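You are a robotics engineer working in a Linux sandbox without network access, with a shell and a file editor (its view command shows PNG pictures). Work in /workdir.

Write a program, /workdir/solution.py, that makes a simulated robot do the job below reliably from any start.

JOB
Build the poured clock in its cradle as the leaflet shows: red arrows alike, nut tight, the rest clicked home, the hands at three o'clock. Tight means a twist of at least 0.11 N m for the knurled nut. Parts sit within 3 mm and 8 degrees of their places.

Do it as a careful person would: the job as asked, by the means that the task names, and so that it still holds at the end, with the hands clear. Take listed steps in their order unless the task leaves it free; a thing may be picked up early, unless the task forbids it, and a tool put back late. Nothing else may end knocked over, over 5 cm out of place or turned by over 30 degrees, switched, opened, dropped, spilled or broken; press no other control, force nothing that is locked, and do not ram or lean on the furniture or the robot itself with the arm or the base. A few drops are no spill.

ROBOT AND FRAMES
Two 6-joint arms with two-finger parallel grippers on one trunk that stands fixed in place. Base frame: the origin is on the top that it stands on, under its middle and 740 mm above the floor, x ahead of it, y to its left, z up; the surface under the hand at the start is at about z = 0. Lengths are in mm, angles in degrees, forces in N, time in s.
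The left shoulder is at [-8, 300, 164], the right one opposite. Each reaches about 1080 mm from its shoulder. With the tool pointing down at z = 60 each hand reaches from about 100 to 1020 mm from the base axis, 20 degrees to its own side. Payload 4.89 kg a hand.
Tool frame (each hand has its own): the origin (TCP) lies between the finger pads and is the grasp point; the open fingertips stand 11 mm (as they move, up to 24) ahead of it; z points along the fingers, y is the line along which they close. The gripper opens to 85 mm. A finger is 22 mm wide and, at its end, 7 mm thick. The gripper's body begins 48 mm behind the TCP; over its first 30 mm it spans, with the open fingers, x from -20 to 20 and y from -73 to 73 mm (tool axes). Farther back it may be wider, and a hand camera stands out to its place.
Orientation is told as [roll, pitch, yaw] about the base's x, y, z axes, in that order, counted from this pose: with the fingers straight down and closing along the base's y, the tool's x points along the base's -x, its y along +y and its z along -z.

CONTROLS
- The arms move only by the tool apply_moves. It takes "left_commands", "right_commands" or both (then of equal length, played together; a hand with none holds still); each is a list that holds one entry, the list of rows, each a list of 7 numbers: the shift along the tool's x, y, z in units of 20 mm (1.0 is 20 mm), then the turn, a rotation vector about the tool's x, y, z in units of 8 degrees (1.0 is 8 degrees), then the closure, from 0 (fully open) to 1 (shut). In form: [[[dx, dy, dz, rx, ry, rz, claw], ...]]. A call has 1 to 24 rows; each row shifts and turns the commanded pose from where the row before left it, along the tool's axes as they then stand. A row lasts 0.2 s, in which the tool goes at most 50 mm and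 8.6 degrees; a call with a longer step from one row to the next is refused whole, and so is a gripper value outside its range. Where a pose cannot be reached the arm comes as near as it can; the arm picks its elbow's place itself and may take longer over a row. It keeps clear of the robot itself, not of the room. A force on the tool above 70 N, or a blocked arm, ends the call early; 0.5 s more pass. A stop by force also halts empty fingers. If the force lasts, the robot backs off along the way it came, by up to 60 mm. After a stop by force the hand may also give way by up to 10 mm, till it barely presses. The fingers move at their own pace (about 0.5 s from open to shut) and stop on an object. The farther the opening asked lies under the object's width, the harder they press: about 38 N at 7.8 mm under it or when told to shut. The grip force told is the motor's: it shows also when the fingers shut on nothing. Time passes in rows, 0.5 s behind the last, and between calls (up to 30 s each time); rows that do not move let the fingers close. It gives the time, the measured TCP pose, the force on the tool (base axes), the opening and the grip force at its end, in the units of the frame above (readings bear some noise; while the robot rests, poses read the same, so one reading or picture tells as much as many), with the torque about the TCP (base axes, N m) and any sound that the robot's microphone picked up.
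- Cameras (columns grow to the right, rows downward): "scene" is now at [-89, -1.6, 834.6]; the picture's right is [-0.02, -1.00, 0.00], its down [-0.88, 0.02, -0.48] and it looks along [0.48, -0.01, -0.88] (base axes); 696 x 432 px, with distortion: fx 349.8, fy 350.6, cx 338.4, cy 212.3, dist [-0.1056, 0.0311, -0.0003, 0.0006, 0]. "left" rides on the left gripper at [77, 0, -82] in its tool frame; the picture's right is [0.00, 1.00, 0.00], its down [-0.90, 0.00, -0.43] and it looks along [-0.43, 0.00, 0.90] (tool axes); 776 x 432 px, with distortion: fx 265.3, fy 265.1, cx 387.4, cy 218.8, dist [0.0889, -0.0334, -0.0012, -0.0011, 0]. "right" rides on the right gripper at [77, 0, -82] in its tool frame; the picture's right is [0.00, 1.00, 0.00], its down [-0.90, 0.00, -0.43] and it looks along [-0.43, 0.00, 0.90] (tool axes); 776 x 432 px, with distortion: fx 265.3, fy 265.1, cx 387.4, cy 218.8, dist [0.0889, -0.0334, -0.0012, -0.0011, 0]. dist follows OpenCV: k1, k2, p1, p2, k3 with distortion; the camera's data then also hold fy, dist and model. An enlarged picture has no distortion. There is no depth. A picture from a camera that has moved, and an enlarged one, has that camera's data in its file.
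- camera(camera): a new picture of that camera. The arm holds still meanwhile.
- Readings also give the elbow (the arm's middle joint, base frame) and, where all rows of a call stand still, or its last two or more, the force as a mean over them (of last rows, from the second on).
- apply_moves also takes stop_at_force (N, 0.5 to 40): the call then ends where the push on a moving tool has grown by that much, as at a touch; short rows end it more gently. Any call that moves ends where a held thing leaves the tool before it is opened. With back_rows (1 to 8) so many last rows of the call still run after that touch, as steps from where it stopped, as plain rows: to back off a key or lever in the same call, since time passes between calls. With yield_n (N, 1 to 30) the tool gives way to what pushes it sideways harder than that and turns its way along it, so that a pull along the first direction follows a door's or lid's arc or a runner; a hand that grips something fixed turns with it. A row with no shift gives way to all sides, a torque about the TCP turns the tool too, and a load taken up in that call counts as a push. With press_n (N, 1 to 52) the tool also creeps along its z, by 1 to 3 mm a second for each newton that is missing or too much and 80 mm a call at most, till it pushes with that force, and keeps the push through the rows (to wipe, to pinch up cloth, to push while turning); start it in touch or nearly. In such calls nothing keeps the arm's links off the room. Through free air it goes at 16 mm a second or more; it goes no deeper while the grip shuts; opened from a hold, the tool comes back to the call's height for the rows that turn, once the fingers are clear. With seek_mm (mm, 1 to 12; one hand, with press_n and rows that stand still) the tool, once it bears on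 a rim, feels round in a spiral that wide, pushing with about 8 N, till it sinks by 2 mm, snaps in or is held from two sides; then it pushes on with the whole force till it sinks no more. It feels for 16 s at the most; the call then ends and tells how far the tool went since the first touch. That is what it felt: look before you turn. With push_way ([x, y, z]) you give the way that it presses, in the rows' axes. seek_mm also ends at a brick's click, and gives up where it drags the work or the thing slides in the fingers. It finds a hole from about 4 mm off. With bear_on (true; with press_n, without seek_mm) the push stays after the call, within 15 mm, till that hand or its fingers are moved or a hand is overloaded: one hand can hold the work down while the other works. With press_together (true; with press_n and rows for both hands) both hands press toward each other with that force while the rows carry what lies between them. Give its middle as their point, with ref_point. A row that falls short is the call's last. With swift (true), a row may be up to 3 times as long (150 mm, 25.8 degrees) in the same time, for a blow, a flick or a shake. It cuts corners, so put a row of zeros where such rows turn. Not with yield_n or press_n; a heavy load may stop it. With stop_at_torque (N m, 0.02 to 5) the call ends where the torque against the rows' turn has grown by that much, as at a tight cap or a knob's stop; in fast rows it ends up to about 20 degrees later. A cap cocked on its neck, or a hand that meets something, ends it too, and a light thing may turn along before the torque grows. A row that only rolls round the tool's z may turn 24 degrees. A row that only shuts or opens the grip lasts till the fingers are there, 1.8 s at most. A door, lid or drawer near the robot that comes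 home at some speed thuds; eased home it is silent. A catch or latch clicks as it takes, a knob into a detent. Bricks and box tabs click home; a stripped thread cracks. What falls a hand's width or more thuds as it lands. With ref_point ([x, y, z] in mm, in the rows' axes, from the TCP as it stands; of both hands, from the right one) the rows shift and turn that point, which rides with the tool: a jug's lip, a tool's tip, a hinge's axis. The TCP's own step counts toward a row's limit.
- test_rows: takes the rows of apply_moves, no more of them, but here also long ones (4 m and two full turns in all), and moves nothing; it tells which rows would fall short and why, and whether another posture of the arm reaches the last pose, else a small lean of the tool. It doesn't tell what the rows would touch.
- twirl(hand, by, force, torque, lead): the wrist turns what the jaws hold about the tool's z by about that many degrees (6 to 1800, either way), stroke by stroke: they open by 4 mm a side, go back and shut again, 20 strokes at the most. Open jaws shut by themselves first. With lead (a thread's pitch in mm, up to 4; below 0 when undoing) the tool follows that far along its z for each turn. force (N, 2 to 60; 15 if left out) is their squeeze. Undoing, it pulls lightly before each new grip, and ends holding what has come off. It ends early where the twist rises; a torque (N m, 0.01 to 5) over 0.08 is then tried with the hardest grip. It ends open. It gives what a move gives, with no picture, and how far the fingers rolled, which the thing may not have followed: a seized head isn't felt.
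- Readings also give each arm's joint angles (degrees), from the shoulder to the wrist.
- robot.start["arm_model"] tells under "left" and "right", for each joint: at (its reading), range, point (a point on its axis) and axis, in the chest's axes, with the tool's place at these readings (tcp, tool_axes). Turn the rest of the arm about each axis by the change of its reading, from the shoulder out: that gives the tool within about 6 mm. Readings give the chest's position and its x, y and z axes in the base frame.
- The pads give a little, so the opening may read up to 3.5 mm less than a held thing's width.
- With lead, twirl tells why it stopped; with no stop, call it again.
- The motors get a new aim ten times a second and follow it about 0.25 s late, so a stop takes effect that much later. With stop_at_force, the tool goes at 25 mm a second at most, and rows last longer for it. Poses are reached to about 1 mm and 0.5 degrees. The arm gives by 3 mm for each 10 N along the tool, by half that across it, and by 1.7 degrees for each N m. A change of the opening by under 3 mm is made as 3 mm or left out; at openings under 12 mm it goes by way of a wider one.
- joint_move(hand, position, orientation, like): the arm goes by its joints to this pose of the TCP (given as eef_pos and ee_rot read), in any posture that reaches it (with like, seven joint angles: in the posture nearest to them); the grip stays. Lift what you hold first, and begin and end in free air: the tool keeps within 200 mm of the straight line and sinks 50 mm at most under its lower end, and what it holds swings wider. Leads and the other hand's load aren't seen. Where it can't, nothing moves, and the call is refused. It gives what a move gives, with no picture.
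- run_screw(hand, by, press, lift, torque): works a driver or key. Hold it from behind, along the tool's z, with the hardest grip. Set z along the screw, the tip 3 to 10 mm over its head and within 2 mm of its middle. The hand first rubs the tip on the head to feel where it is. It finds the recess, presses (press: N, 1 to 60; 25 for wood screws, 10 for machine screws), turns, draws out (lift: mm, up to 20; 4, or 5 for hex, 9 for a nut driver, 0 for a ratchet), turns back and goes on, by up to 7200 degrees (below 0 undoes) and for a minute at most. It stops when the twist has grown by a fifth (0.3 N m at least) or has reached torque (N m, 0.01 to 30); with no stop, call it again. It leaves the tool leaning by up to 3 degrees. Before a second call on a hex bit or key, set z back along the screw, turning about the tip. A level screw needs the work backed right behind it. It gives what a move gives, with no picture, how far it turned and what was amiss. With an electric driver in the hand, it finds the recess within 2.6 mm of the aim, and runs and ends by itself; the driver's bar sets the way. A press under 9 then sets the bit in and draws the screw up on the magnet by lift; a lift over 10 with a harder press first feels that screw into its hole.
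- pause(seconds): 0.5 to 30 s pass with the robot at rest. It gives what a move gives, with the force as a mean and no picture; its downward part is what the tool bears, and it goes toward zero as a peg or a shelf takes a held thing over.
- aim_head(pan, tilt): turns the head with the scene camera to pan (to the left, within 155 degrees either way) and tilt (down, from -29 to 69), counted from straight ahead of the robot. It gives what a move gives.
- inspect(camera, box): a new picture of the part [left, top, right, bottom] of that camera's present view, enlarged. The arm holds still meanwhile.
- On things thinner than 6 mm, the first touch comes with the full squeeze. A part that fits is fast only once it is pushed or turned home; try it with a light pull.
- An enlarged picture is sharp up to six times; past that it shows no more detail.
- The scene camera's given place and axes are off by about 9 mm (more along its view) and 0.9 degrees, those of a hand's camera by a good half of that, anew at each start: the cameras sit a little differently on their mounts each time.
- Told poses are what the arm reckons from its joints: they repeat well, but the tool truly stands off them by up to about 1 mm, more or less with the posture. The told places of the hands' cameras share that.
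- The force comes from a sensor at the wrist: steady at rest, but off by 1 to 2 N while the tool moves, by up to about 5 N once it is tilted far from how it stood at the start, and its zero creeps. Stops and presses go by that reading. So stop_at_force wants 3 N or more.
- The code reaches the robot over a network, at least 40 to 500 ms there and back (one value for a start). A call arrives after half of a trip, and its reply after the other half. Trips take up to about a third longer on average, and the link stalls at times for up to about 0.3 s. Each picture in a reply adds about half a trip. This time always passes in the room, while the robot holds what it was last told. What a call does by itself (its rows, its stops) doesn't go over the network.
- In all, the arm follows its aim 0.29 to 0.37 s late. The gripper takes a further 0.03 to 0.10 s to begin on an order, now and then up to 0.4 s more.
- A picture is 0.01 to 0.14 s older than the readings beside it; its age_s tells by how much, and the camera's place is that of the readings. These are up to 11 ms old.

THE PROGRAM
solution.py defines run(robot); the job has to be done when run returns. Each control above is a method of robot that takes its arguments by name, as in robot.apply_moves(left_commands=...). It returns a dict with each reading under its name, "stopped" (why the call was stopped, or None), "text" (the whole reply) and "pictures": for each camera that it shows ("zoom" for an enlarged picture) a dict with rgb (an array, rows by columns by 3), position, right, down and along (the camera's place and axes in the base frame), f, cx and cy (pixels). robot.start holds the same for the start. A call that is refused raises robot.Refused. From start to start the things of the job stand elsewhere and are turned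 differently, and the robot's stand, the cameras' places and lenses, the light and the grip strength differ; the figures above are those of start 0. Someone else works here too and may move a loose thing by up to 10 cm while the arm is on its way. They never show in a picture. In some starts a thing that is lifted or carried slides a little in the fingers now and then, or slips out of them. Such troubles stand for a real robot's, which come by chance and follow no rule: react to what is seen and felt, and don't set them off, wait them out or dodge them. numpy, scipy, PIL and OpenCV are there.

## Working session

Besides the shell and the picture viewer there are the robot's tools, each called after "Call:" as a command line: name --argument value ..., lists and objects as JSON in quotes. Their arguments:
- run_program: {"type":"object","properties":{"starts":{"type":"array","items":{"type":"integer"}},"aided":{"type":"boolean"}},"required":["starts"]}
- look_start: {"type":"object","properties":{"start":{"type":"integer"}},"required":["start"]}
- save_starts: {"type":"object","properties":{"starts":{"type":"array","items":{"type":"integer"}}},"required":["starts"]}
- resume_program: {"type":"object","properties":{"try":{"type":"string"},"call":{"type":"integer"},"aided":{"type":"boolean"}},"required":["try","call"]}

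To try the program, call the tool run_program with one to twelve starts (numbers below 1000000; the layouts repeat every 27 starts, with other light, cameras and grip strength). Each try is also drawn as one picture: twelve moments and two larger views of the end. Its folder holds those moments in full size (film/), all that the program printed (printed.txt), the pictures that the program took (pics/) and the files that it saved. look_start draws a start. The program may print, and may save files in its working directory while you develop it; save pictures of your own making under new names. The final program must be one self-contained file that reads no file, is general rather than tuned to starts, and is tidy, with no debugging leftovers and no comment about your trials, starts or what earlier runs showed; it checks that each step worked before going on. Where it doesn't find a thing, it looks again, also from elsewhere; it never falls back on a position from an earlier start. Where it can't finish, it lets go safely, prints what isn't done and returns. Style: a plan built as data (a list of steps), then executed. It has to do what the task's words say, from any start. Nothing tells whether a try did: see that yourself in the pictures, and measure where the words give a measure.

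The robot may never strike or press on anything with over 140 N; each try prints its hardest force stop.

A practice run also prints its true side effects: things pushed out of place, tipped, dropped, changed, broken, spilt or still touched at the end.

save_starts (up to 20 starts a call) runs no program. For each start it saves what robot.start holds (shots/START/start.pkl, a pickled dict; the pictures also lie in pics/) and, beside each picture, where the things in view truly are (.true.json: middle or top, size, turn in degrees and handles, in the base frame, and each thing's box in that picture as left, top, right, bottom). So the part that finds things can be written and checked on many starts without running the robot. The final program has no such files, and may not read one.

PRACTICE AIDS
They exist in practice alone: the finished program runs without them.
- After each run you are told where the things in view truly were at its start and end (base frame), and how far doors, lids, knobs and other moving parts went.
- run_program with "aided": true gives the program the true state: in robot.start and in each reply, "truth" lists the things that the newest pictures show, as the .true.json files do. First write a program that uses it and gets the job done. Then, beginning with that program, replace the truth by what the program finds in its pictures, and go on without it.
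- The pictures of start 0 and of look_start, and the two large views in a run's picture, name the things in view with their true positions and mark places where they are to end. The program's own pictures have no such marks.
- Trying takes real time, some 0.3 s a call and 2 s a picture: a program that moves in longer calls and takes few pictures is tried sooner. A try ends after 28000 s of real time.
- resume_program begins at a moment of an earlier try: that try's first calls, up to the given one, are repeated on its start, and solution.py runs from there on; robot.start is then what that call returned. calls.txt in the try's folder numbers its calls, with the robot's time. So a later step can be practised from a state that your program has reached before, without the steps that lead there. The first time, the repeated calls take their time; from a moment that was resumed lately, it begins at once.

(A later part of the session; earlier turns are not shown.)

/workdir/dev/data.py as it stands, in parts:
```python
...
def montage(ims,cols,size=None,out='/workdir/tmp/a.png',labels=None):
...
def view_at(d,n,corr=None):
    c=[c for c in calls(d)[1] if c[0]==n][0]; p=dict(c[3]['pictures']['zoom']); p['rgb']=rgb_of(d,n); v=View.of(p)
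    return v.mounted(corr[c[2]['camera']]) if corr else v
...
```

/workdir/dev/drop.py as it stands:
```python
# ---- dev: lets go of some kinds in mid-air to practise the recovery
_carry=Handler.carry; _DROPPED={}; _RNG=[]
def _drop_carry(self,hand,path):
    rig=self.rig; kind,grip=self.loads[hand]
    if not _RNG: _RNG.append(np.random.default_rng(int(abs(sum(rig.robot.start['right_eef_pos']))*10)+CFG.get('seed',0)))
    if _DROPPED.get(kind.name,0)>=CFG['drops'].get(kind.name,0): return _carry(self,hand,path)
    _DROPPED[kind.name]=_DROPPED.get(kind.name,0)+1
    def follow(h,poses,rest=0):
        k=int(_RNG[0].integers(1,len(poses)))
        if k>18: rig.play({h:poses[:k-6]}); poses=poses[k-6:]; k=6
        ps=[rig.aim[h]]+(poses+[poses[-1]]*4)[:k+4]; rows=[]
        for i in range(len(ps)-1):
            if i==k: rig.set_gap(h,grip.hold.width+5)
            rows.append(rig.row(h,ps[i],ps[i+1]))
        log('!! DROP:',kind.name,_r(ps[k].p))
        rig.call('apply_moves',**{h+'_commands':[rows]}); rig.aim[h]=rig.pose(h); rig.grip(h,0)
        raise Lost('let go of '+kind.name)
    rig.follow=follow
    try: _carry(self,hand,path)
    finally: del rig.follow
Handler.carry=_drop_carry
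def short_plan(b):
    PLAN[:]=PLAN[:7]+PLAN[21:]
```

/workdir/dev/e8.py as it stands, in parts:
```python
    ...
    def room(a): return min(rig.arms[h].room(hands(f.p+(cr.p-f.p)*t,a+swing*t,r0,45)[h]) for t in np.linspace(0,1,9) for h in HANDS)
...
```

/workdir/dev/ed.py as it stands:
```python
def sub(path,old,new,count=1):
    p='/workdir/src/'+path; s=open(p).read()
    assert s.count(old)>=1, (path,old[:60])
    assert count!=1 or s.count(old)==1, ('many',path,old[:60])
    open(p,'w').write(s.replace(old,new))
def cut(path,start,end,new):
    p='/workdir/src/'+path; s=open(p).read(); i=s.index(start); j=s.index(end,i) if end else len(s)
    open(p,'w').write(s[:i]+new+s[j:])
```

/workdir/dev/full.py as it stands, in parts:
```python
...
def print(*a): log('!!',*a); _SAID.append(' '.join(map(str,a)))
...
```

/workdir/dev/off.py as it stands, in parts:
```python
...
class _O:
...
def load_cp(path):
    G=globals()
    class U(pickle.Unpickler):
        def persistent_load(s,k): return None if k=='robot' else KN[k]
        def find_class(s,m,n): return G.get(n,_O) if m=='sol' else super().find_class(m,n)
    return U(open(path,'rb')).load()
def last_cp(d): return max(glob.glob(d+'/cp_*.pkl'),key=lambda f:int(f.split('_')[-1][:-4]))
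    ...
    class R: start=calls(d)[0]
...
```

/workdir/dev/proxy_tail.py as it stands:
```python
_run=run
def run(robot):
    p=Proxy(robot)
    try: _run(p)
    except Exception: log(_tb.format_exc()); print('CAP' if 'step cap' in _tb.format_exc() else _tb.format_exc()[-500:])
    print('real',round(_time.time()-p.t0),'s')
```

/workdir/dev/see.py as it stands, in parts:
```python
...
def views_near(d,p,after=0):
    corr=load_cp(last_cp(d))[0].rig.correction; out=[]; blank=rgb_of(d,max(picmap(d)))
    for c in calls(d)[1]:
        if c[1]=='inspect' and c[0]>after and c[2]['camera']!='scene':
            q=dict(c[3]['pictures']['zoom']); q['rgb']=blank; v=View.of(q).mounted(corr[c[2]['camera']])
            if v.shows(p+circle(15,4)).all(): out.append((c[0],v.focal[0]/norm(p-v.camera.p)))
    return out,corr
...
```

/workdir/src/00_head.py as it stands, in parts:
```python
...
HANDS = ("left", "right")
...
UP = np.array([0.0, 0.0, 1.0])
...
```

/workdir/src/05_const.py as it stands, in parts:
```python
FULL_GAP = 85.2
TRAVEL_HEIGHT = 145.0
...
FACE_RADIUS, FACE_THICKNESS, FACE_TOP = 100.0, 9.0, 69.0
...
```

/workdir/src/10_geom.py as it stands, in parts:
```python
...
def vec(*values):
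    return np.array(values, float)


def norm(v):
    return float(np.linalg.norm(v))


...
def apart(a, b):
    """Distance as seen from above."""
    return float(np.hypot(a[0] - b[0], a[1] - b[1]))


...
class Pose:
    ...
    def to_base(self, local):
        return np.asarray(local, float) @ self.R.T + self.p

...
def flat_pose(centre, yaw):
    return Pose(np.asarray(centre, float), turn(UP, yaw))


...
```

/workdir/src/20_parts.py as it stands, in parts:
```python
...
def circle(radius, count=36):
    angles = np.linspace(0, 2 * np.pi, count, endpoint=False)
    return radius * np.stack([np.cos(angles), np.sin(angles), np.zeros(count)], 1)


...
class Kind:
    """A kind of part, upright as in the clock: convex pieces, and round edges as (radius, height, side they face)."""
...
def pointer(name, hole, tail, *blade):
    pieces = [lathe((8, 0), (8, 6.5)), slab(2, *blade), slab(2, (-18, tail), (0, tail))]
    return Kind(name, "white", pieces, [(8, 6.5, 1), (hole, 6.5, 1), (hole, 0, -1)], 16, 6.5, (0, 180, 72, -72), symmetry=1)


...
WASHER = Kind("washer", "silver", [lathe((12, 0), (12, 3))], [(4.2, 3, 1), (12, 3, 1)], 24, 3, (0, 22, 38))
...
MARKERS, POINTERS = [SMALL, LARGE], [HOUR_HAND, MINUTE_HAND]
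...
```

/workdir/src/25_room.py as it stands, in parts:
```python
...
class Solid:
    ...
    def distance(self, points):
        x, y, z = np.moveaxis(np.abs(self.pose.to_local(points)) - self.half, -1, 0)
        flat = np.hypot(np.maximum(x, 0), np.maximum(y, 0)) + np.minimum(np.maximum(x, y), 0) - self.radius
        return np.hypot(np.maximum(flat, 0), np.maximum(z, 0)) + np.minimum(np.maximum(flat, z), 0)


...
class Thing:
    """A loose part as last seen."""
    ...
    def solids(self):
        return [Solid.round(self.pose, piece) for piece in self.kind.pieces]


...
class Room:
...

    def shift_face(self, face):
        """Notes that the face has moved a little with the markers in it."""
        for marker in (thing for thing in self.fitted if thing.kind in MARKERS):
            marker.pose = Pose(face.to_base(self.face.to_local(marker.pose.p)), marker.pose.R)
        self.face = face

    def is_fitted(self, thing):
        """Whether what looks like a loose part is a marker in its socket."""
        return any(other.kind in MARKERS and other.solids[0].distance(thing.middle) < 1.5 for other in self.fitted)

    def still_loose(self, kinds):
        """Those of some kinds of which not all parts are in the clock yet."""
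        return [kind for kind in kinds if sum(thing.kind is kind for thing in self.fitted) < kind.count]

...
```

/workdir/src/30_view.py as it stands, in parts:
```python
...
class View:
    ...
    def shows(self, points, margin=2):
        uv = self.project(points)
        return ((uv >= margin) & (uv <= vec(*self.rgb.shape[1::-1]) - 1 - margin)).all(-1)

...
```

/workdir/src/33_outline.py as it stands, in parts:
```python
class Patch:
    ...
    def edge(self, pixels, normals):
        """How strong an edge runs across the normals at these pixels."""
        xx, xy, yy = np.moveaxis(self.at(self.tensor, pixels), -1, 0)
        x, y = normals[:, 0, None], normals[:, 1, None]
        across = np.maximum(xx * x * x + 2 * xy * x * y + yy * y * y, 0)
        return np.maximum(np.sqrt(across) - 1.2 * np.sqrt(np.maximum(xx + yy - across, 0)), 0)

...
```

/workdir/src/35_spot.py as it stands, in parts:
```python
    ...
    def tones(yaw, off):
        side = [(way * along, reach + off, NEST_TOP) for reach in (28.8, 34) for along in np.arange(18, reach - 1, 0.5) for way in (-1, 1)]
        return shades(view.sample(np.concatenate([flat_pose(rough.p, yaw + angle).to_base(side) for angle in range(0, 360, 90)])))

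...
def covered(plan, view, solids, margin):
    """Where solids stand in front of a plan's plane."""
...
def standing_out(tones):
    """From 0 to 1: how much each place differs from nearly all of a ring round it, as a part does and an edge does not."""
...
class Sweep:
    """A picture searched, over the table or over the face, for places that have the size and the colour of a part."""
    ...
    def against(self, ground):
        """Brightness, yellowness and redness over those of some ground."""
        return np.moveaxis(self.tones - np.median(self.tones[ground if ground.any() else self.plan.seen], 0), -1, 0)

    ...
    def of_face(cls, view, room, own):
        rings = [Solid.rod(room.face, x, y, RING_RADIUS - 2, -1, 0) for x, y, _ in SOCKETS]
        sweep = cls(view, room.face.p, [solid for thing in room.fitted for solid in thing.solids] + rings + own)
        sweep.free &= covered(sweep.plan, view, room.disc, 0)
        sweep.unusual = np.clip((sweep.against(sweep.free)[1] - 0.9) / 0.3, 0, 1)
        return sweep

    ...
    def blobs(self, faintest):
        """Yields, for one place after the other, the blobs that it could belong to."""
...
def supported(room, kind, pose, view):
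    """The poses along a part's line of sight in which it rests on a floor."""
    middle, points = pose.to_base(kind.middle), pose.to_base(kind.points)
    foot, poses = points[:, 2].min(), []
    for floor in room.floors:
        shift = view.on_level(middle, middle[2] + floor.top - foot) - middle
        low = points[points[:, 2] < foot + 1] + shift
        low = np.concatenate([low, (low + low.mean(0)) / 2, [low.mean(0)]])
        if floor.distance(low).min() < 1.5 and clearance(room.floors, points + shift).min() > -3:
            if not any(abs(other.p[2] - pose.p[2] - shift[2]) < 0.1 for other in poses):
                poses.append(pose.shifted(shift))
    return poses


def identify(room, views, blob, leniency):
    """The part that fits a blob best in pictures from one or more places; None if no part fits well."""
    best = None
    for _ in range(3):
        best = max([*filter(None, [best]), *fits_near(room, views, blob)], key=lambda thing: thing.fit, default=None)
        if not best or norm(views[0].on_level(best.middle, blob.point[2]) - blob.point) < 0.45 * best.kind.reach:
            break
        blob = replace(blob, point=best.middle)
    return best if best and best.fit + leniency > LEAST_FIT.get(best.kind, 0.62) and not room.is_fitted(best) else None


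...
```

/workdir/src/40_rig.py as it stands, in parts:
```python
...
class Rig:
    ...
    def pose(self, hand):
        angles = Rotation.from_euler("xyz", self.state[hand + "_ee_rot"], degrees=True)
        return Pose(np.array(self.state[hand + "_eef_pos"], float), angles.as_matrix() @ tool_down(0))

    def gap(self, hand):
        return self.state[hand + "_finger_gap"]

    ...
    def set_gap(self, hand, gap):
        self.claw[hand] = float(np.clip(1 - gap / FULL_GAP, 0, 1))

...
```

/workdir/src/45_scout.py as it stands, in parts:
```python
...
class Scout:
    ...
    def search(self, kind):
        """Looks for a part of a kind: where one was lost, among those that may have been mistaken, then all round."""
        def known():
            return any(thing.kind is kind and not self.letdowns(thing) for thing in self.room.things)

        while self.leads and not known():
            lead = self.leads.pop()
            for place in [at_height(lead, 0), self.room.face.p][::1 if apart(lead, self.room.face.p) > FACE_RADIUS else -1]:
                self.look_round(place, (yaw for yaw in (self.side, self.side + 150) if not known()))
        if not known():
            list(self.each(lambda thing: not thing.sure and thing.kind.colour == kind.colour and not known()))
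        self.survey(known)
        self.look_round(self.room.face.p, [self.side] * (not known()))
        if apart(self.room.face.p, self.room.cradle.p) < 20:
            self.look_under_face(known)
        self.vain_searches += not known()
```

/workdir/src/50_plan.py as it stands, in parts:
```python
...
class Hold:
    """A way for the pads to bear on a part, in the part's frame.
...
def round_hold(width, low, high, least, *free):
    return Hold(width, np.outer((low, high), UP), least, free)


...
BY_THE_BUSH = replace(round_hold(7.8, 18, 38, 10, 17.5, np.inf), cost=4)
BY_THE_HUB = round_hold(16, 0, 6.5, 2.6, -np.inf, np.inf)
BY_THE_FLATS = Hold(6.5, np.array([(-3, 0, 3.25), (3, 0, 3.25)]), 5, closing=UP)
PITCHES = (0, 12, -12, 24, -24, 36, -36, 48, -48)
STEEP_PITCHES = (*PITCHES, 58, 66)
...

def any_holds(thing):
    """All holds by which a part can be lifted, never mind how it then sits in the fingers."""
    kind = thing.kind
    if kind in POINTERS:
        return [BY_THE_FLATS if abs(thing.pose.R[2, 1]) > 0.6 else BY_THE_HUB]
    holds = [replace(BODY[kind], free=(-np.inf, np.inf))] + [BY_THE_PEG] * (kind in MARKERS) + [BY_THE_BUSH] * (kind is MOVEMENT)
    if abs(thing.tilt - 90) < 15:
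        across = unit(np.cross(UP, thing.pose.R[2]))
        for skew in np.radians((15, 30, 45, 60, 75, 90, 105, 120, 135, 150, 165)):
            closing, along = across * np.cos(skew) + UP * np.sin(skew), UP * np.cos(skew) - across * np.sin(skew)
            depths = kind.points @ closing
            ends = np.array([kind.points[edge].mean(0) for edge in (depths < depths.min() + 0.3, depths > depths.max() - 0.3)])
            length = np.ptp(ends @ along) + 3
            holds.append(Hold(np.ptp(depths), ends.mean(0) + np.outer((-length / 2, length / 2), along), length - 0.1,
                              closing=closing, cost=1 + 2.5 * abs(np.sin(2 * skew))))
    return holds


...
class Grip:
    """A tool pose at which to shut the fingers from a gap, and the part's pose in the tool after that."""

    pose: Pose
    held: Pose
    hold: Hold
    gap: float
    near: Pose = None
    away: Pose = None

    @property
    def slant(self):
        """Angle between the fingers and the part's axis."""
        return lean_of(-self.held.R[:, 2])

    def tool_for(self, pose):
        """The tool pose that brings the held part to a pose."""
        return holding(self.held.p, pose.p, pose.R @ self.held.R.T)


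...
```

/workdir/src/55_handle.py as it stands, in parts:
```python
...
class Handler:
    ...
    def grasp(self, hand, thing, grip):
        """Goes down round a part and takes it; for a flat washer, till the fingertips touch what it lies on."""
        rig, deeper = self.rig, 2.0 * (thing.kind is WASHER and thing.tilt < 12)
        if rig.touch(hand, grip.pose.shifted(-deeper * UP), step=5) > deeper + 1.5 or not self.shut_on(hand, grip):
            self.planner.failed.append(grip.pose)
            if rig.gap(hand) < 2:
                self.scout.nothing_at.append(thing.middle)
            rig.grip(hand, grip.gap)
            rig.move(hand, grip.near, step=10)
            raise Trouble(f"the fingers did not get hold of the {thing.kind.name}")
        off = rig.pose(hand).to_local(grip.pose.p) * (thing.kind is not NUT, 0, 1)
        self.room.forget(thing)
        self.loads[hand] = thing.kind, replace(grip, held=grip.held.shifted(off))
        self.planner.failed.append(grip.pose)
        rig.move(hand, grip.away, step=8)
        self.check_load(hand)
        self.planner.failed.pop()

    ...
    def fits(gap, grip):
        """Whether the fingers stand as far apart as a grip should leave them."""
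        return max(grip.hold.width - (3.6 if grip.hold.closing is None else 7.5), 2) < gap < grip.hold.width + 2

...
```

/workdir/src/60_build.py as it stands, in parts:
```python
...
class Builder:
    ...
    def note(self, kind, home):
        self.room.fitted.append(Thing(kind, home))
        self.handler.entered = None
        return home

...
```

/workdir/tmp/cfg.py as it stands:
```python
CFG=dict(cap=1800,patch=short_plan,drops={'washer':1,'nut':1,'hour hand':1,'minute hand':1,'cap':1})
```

View /workdir/tmp/a.png

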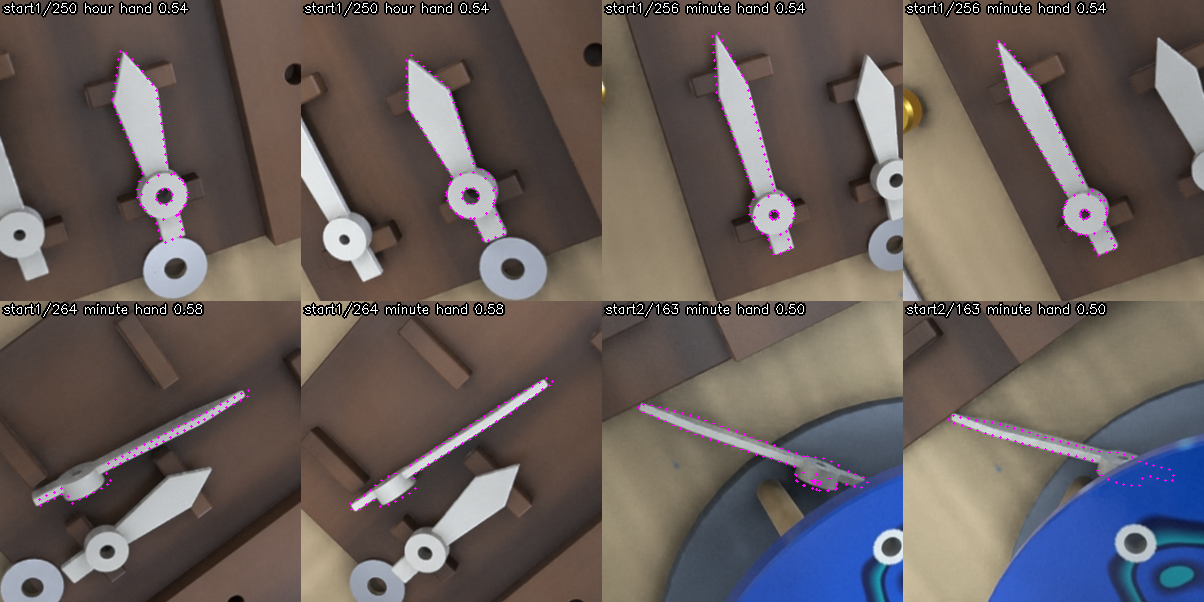

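```bash
cd /workdir; cat > tmp/x.py <<'EOF'
from ed import *
sub('20_parts.py','(0, 180, 72, -72), symmetry=1','(0, 180, 65, -65, 100, -100), symmetry=1')
sub('20_parts.py','''    return Kind(name, "white", pieces, [(8, 6.5, 1), (hole, 6.5, 1), (hole, 0, -1)], 16''','''    rims = [(8, 6.5, 1), (hole, 6.5, 1), (hole, 0, -1)]
    return Kind(name, "white", pieces, rims, 16''')
sub('35_spot.py','''        sweep = cls(view, room.face.p, [solid for thing in room.fitted for solid in thing.solids] + rings + own)
        sweep.free &= covered(sweep.plan, view, room.disc, 0)
        sweep.unusual = np.clip((sweep.against(sweep.free)[1] - 0.9) / 0.3, 0, 1)
''','''        standing = [solid for thing in room.fitted for solid in thing.solids if solid.top > FACE_TOP]
        sweep = cls(view, room.face.p, standing + rings + own)
        sweep.free &= covered(sweep.plan, view, room.disc, 0)
        yellower = sweep.against(sweep.free)[1]
        way_to_grey = yellower / np.maximum(yellower - sweep.tones[..., 1], 0.5)
        sweep.unusual = standing_out(sweep.tones) * np.clip((way_to_grey - 0.55) / 0.15, 0, 1)
''')
sub('35_spot.py','''    """The poses along a part's line of sight in which it rests on a floor."""''','''    """The poses along a part's line of sight in which it rests on a floor, or a washer on a hand of the clock."""''')
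sub('35_spot.py','''    for floor in room.floors:
        shift''','''    ledges = [solid for thing in room.pointers if kind is WASHER and thing.tilt < 15 for solid in thing.solids]
    for floor in room.floors + ledges:
        shift''')
sub('25_room.py','''    def shift_face(self''','''    @property
    def pointers(self):
        return [thing for thing in self.things if thing.kind in POINTERS]

    def shift_face(self''')
sub('25_room.py','''    def is_fitted(self, thing):
        """Whether what looks like a loose part is a marker in its socket."""
        return any(other.kind in MARKERS and other.solids[0].distance(thing.middle) < 1.5 for other in self.fitted)
''','''    def explains(self, thing):
        """Whether what looks like another loose part is a marker in its socket, or the hub of a hand that fits better."""
        if thing.kind in POINTERS:
            return any(other.fit > thing.fit and norm(other.pose.p - thing.pose.p) < 6 for other in self.pointers)
        return any(other.kind in MARKERS and other.solids[0].distance(thing.middle) < 1.5 for other in self.fitted)

    def note_fitted(self, thing):
        self.fitted.append(thing)
        self.things = [other for other in self.things if self.still_loose([other.kind])]
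''')
sub('35_spot.py','room.is_fitted(best)','room.explains(best)')
sub('60_build.py','self.room.fitted.append(Thing(kind, home))','self.room.note_fitted(Thing(kind, home))')
sub('45_scout.py','''        self.vain_searches += not known()
''','''        if not known():
            self.vain_searches += 1
            ledges = [thing.pose.to_base(vec(x, 0, 7)) for thing in self.room.pointers for x in (0, 36) if kind is WASHER]
            self.room.things += [Thing(kind, flat_pose(ledge, 0)) for ledge in ledges]
''')
sub('50_plan.py','''BY_THE_HUB = round_hold(16, 0, 6.5, 2.6, -np.inf, np.inf)
BY_THE_FLATS = Hold(6.5, np.array([(-3, 0, 3.25), (3, 0, 3.25)]), 5, closing=UP)
''','')
sub('50_plan.py','''        return [BY_THE_FLATS if abs(thing.pose.R[2, 1]) > 0.6 else BY_THE_HUB]
''','''        return pointer_holds(thing)
''')
sub('50_plan.py','''def any_holds(thing):''','''def pointer_holds(thing):
    """Holds on the hub of a clock's hand and on the widest part of its blade: by the edges, or by the flats if it lies on edge."""
    x, y, _ = max(thing.kind.pieces[1], key=lambda corner: corner[1])
    if abs(thing.pose.R[2, 1]) > 0.6:
        return [Hold(width, np.array([(at - 3, 0, width / 2), (at + 3, 0, width / 2)]), 5, closing=UP, cost=at / 20)
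                for at, width in ((0, 6.5), (x, 2))]
    return [Hold(16, np.outer((0, 6.5), UP), 2.6), Hold(2 * y, np.array([(x, 0, -1), (x, 0, 3)]), 2.8, cost=3)]


def any_holds(thing):''')
sub('05_const.py','FULL_GAP = 85.2','FULL_GAP, EMPTY_GAP = 85.2, 0.7')
sub('55_handle.py','else 7.5), 2) < gap','else 7.5), EMPTY_GAP) < gap')
sub('55_handle.py','''            if rig.gap(hand) < 2:
                self.scout''','''            if rig.gap(hand) < EMPTY_GAP:
                self.scout''')
sub('55_handle.py','if rig.gap(hand) < 2:','if rig.gap(hand) < EMPTY_GAP:')
EOF
dev/py ../tmp/x.py; grep -h -o " g[0-9]\.[0-9]/[23][0-9]" runs/03[578]*/log.txt | cut -d/ -f1 | sort | uniq -c | head -30 | paste -s; cat > tmp/a.py <<'EOF'
from see import *
ims=[]
for run in ('038_start7','038_start9','037_start12','038_start1','038_start12','037_start5'):
    d='/workdir/runs/'+run; b=load_cp(last_cp(d))[0]; room=b.room; room.fitted=room.fitted[:1]
    L,corr=views_near(d,room.face.p,330); c=slice(120,315); k=0
    for n,sc in L:
        v=view_at(d,n,corr)
        if not v.shows(room.face.p+circle(85,8)).all() or apart(v.camera.p,room.face.p)>60: continue
        s=Sweep.of_face(v,room,[]); print(run,n,len(list(s.blobs(0.5))),end='; '); k+=1
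        if k in (2,4): ims+=[s.plan.rgb[c,c],np.dstack([s.unusual*255,s.free*s.unusual*255,s.free*80])[c,c]]
        if k>=4: break
montage(ims,6)
EOF
dev/py ../tmp/a.py
```

```text
   1692  g0.0	     81  g5.5	     31  g5.6	     24  g5.7	     87  g5.9	     79  g6.0	     46  g6.1	      1  g6.3	      1  g6.4	      5  g6.5
038_start7 336 6; 038_start7 367 4; 038_start7 371 5; 038_start7 376 4; 038_start9 344 3; 038_start9 474 3; 038_start9 664 3; 037_start12 364 5; 037_start12 511 5; 037_start12 515 8; 037_start12 661 5; 038_start1 345 7; 038_start1 349 4; 038_start1 510 6; 038_start12 333 6; 038_start12 398 5; 038_start12 428 4; 038_start12 433 4; 037_start5 355 3; 037_start5 359 7; 037_start5 532 9; 037_start5 559 9; 
```

View /workdir/tmp/a.png

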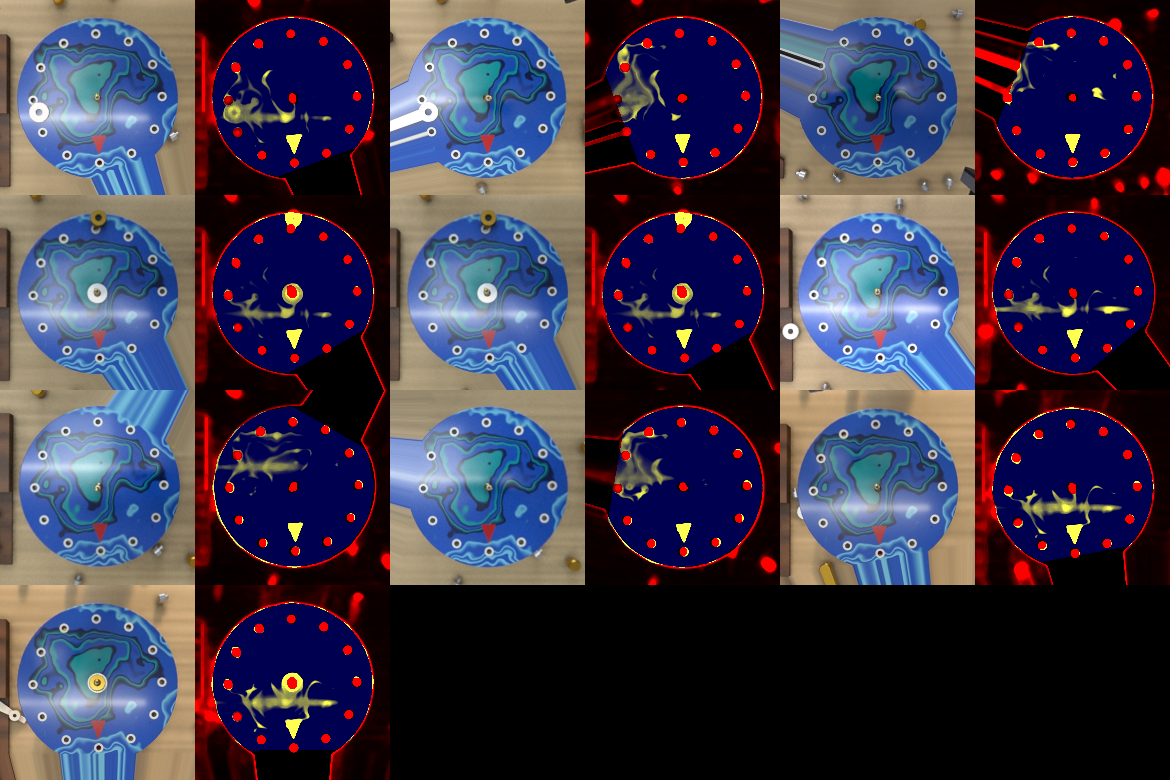

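```bash
cd /workdir; cat > tmp/x.py <<'EOF'
from ed import *
sub('35_spot.py','np.clip((way_to_grey - 0.55) / 0.15, 0, 1)','np.clip((way_to_grey - 0.62) / 0.15, 0, 1) * (sweep.tones[..., 2] < 0.85)')
EOF
dev/py ../tmp/x.py; cat >> dev/drop.py <<'EOF'
def after_drop(b):
    """resume a step's checkpoint in a later state of the room"""
    if not CFG.get('full'): short_plan(b)
    rig=b.rig; rig.state=dict(rig.robot.start); rig.aim={h:rig.pose(h) for h in HANDS}
    for h in HANDS: rig.set_gap(h,rig.gap(h))
    b.room.things=[t for t in b.room.things if t.kind.name!=CFG['lost']]; b.scout.leads.append(vec(*CFG['lead'],150))
EOF
for s in "1 washer" "7 washer" "9 washer" "2 minute" "5 hour"; do set -- $s; echo "$s: $(awk -v k="DROP: $2" '$0~k{on=1} /^[0-9]/{n=$1} on&&/^>> search/{print n; exit}' runs/038_start$1/log.txt) $(grep STEP runs/038_start$1/log.txt | tail -1 | cut -c1-20)"; done; head -3 runs/038_start5/calls.txt | cut -c1-100; wc -l runs/038_start5/calls.txt; tail -1 runs/038_start5/calls.txt | cut -c1-60; grep "^[0-9]" runs/038_start5/log.txt | tail -1 | cut -c1-40
```

```text
1 washer: 341 STEP 4 315 put the w
7 washer: 363 STEP 4 336 put the w
9 washer: 316 STEP 4 291 put the w
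2 minute: 656 STEP 8 631 click the
5 hour: 571 STEP 7 549 click the
1 0.2 s test_rows
2 6.0 s apply_moves
3 8.2 s apply_moves
818 runs/038_start5/calls.txt
818 2249.8 s inspect
818 inspe t= {'camera': 'right'} 
```

```bash
cd /workdir && ls && wc -l src/*.py && cat dev/mk.sh dev/build.sh && cat dev/drop.py
```

```text
__pycache__
dev
pics
runs
shots
solution.py
src
start0
tmp
    32 src/00_head.py
    18 src/05_const.py
   116 src/10_geom.py
    94 src/15_arm.py
    69 src/20_parts.py
   199 src/25_room.py
    50 src/26_hand.py
    66 src/30_view.py
    79 src/32_fit.py
   154 src/33_outline.py
   106 src/34_find.py
   277 src/35_spot.py
   231 src/40_rig.py
   270 src/45_scout.py
   343 src/50_plan.py
   286 src/55_handle.py
   135 src/58_face.py
   241 src/60_build.py
  2766 total
#!/bin/bash
# mk.sh ["python dict args for CFG"] [extra files] : dev build of the whole program
cd /workdir; echo "CFG=dict($1)" > tmp/cfg.py; shift
cat src/*.py dev/x1.py dev/proxy_head.py dev/spy.py dev/full.py "$@" tmp/cfg.py dev/proxy_tail.py > solution.py; python3 -m py_compile solution.py
#!/bin/bash
# build.sh [experiment.py] : dev build with logging proxy ; build.sh final : clean build
cd /workdir
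if [ "$1" = final ]; then cat src/*.py > solution.py; else cat src/*.py "$@" dev/proxy.py > solution.py; fi
python3 -m py_compile solution.py
# ---- dev: lets go of some kinds in mid-air to practise the recovery
_carry=Handler.carry; _DROPPED={}; _RNG=[]
def _drop_carry(self,hand,path):
    rig=self.rig; kind,grip=self.loads[hand]
    if not _RNG: _RNG.append(np.random.default_rng(int(abs(sum(rig.robot.start['right_eef_pos']))*10)+CFG.get('seed',0)))
    if _DROPPED.get(kind.name,0)>=CFG['drops'].get(kind.name,0): return _carry(self,hand,path)
    _DROPPED[kind.name]=_DROPPED.get(kind.name,0)+1
    def follow(h,poses,rest=0):
        k=int(_RNG[0].integers(1,len(poses)))
        if k>18: rig.play({h:poses[:k-6]}); poses=poses[k-6:]; k=6
        ps=[rig.aim[h]]+(poses+[poses[-1]]*4)[:k+4]; rows=[]
        for i in range(len(ps)-1):
            if i==k: rig.set_gap(h,grip.hold.width+5)
            rows.append(rig.row(h,ps[i],ps[i+1]))
        log('!! DROP:',kind.name,_r(ps[k].p))
        rig.call('apply_moves',**{h+'_commands':[rows]}); rig.aim[h]=rig.pose(h); rig.grip(h,0)
        raise Lost('let go of '+kind.name)
    rig.follow=follow
    try: _carry(self,hand,path)
    finally: del rig.follow
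Handler.carry=_drop_carry
def short_plan(b):
    PLAN[:]=PLAN[:7]+PLAN[21:]
def after_drop(b):
    """resume a step's checkpoint in a later state of the room"""
    if not CFG.get('full'): short_plan(b)
    rig=b.rig; rig.state=dict(rig.robot.start); rig.aim={h:rig.pose(h) for h in HANDS}
    for h in HANDS: rig.set_gap(h,rig.gap(h))
    b.room.things=[t for t in b.room.things if t.kind.name!=CFG['lost']]; b.scout.leads.append(vec(*CFG['lead'],150))
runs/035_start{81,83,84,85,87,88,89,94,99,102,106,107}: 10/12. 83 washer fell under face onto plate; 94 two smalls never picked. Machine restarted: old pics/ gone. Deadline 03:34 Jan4
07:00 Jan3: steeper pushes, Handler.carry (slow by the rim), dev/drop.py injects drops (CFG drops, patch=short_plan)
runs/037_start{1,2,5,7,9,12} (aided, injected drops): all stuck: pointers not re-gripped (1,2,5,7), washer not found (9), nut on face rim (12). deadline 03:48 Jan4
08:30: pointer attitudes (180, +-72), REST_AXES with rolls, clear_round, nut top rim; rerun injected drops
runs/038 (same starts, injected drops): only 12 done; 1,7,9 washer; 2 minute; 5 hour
```

```bash
cd /workdir && cat dev/full.py | head -60 && dev/mk.sh "cap=1800,resume='/workdir/runs/038_start5/cp_549.pkl',patch=after_drop,drops={},lost='hour hand',lead=(400,-170),stop=8" dev/drop.py && cat dev/st.sh
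```

```text
# ---- dev wrapper: checkpoints before each step, resuming, notes in the log
import sys as _sys, types as _types, io as _io
_mod=_types.ModuleType('sol'); _sys.modules['sol']=_mod
for _n,_c in list(globals().items()):
    if isinstance(_c,type) and _c.__module__==Pose.__module__ or isinstance(_c,type) and _c.__module__=='sol': _c.__module__='sol'; setattr(_mod,_n,_c)
    elif isinstance(_c,type) and _n in ('Arm Kind Solid Thing Room View Plan Patch Blob Sweep Rig Scout Hold Grip Planner Seats Handler Builder').split(): _c.__module__='sol'; setattr(_mod,_n,_c)
def _ids(): return {k.name:k for k in SMALL_KINDS+[HOUR_HAND,MINUTE_HAND,MOVEMENT]}
def save_state(b,i):
    r=b.rig.robot
    class P(_pk.Pickler):
        def persistent_id(s,o): return 'robot' if o is r else o.name if isinstance(o,Kind) else None
    with open(f'cp_{r.n}.pkl','wb') as f: P(f).dump((b,i,r.n))
def load_state(robot,path):
    class U(_pk.Unpickler):
        def persistent_load(s,k): return robot if k=='robot' else _ids()[k]
    b,i,robot.n=U(open(path,'rb')).load(); return b,i
def _wrap(cls,name,show=lambda *a,**k:'',out=None):
    f=getattr(cls,name)
    def g(self,*a,**k):
        t0=_time.time(); log('>>',name,show(*a,**k)); r=f(self,*a,**k)
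        if out: log('<<',name,out(r),f'{_time.time()-t0:.0f}s')
        return r
    setattr(cls,name,g)
def _t(t,*a,**k): return t and f'{t.kind.name} {_r(t.middle)} t{t.tilt:.0f} b{bearing(t.pose.R[:,2]) if t.tilt>9 else t.pose.yaw:.0f} fit{t.fit:.2f}'
_wrap(Scout,'examine',_t,_t); _wrap(Scout,'search',lambda k:k.name); _wrap(Scout,'still_there',out=str); _wrap(Scout,'find_face',out=lambda f:f'{_r(f.p)} {f.yaw:.1f}')
_wrap(Handler,'grasp',lambda h,t,g:f'{h} {_t(t)} w{g.hold.width:.1f} gap{g.gap:.0f} skew{g.hold.cost:.1f} lean{lean_of(-g.pose.R[:,2]):.0f} held{_r(g.held.p)} at{_r(g.pose.p)}')
for _n in ('set_aside','work_free','nudge'): _wrap(Handler,_n,_t,str)
for _n in ('hand_over','put_down'): _wrap(Handler,_n,str)
_wrap(Handler,'bring_over',out=lambda p:_r(p[0].p)); _wrap(Scout,'find_blade',out=str); _wrap(Scout,'find_face_by_markers',out=lambda f:f'{_r(f.p)} {f.yaw:.1f}'); _wrap(Scout,'find_leaflet',out=str); _wrap(Builder,'feel_top',out=lambda r:f'{r[1]:.1f}')
_wrap(Scout,'find_socket',lambda h,p:_r(p),_r)
_print=print
def print(*a): log('!!',*a); _SAID.append(' '.join(map(str,a)))
_SAID=[]
def run(robot):
    global print
    cfg=dict(resume=None,stop=99,patch=None); cfg.update(globals().get('CFG',{}))
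    b,i=load_state(robot,cfg['resume']) if cfg['resume'] else (Builder(robot),0)
    if cfg['patch']: cfg['patch'](b)
    try:
        for i in range(i,min(len(PLAN),cfg['stop'])):
            robot.cap=_time.time()+cfg.get('cap',900); save_state(b,i); log('STEP',i,robot.n,PLAN[i].words,f'real{_time.time()-robot.t0:.0f} cpu{_time.process_time():.0f}')
            if not carry_out(b,PLAN[i]): _SAID.append(f'GAVE UP at {i}'); break
        else: save_state(b,i+1); _SAID.append('DONE')
        robot.cap=1e18
        if b.room and i>3:
            c=at_height(b.room.cradle.p,75); h,_=b.scout.stand_over(c,[vec(45,0,150)]); snap(b.rig,'end',h,c,1.4); b.stand_back()
    except TimeoutError:
        save_state(b,i); raise
    finally:
        print=_print; print(' | '.join(s.split(': ')[-1][:45] for s in _SAID)[-200:])
#!/bin/bash
# st.sh DIR [from-step] [to-step] : the main events
awk -v a=${2:-0} -v b=${3:-99} '/^STEP/{on=($2>=a&&$2<=b)} on' $1/log.txt | grep -E '^(STEP|>> (grasp|hand|search|put)|<< (feel|bring|set_a|nudge|exam|find_f|find_b|still_there F)|!!|Traceback)' | sed -e 's/small marker/sm/g; s/large marker/lg/g; s/<< examine/ex/; s/^!! [^:]*:/!!/' | awk '{k=$0; gsub(/[0-9.]+s$/,"",k); if(k!=p) print; p=k}' | cut -c1-${W:-120}
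```

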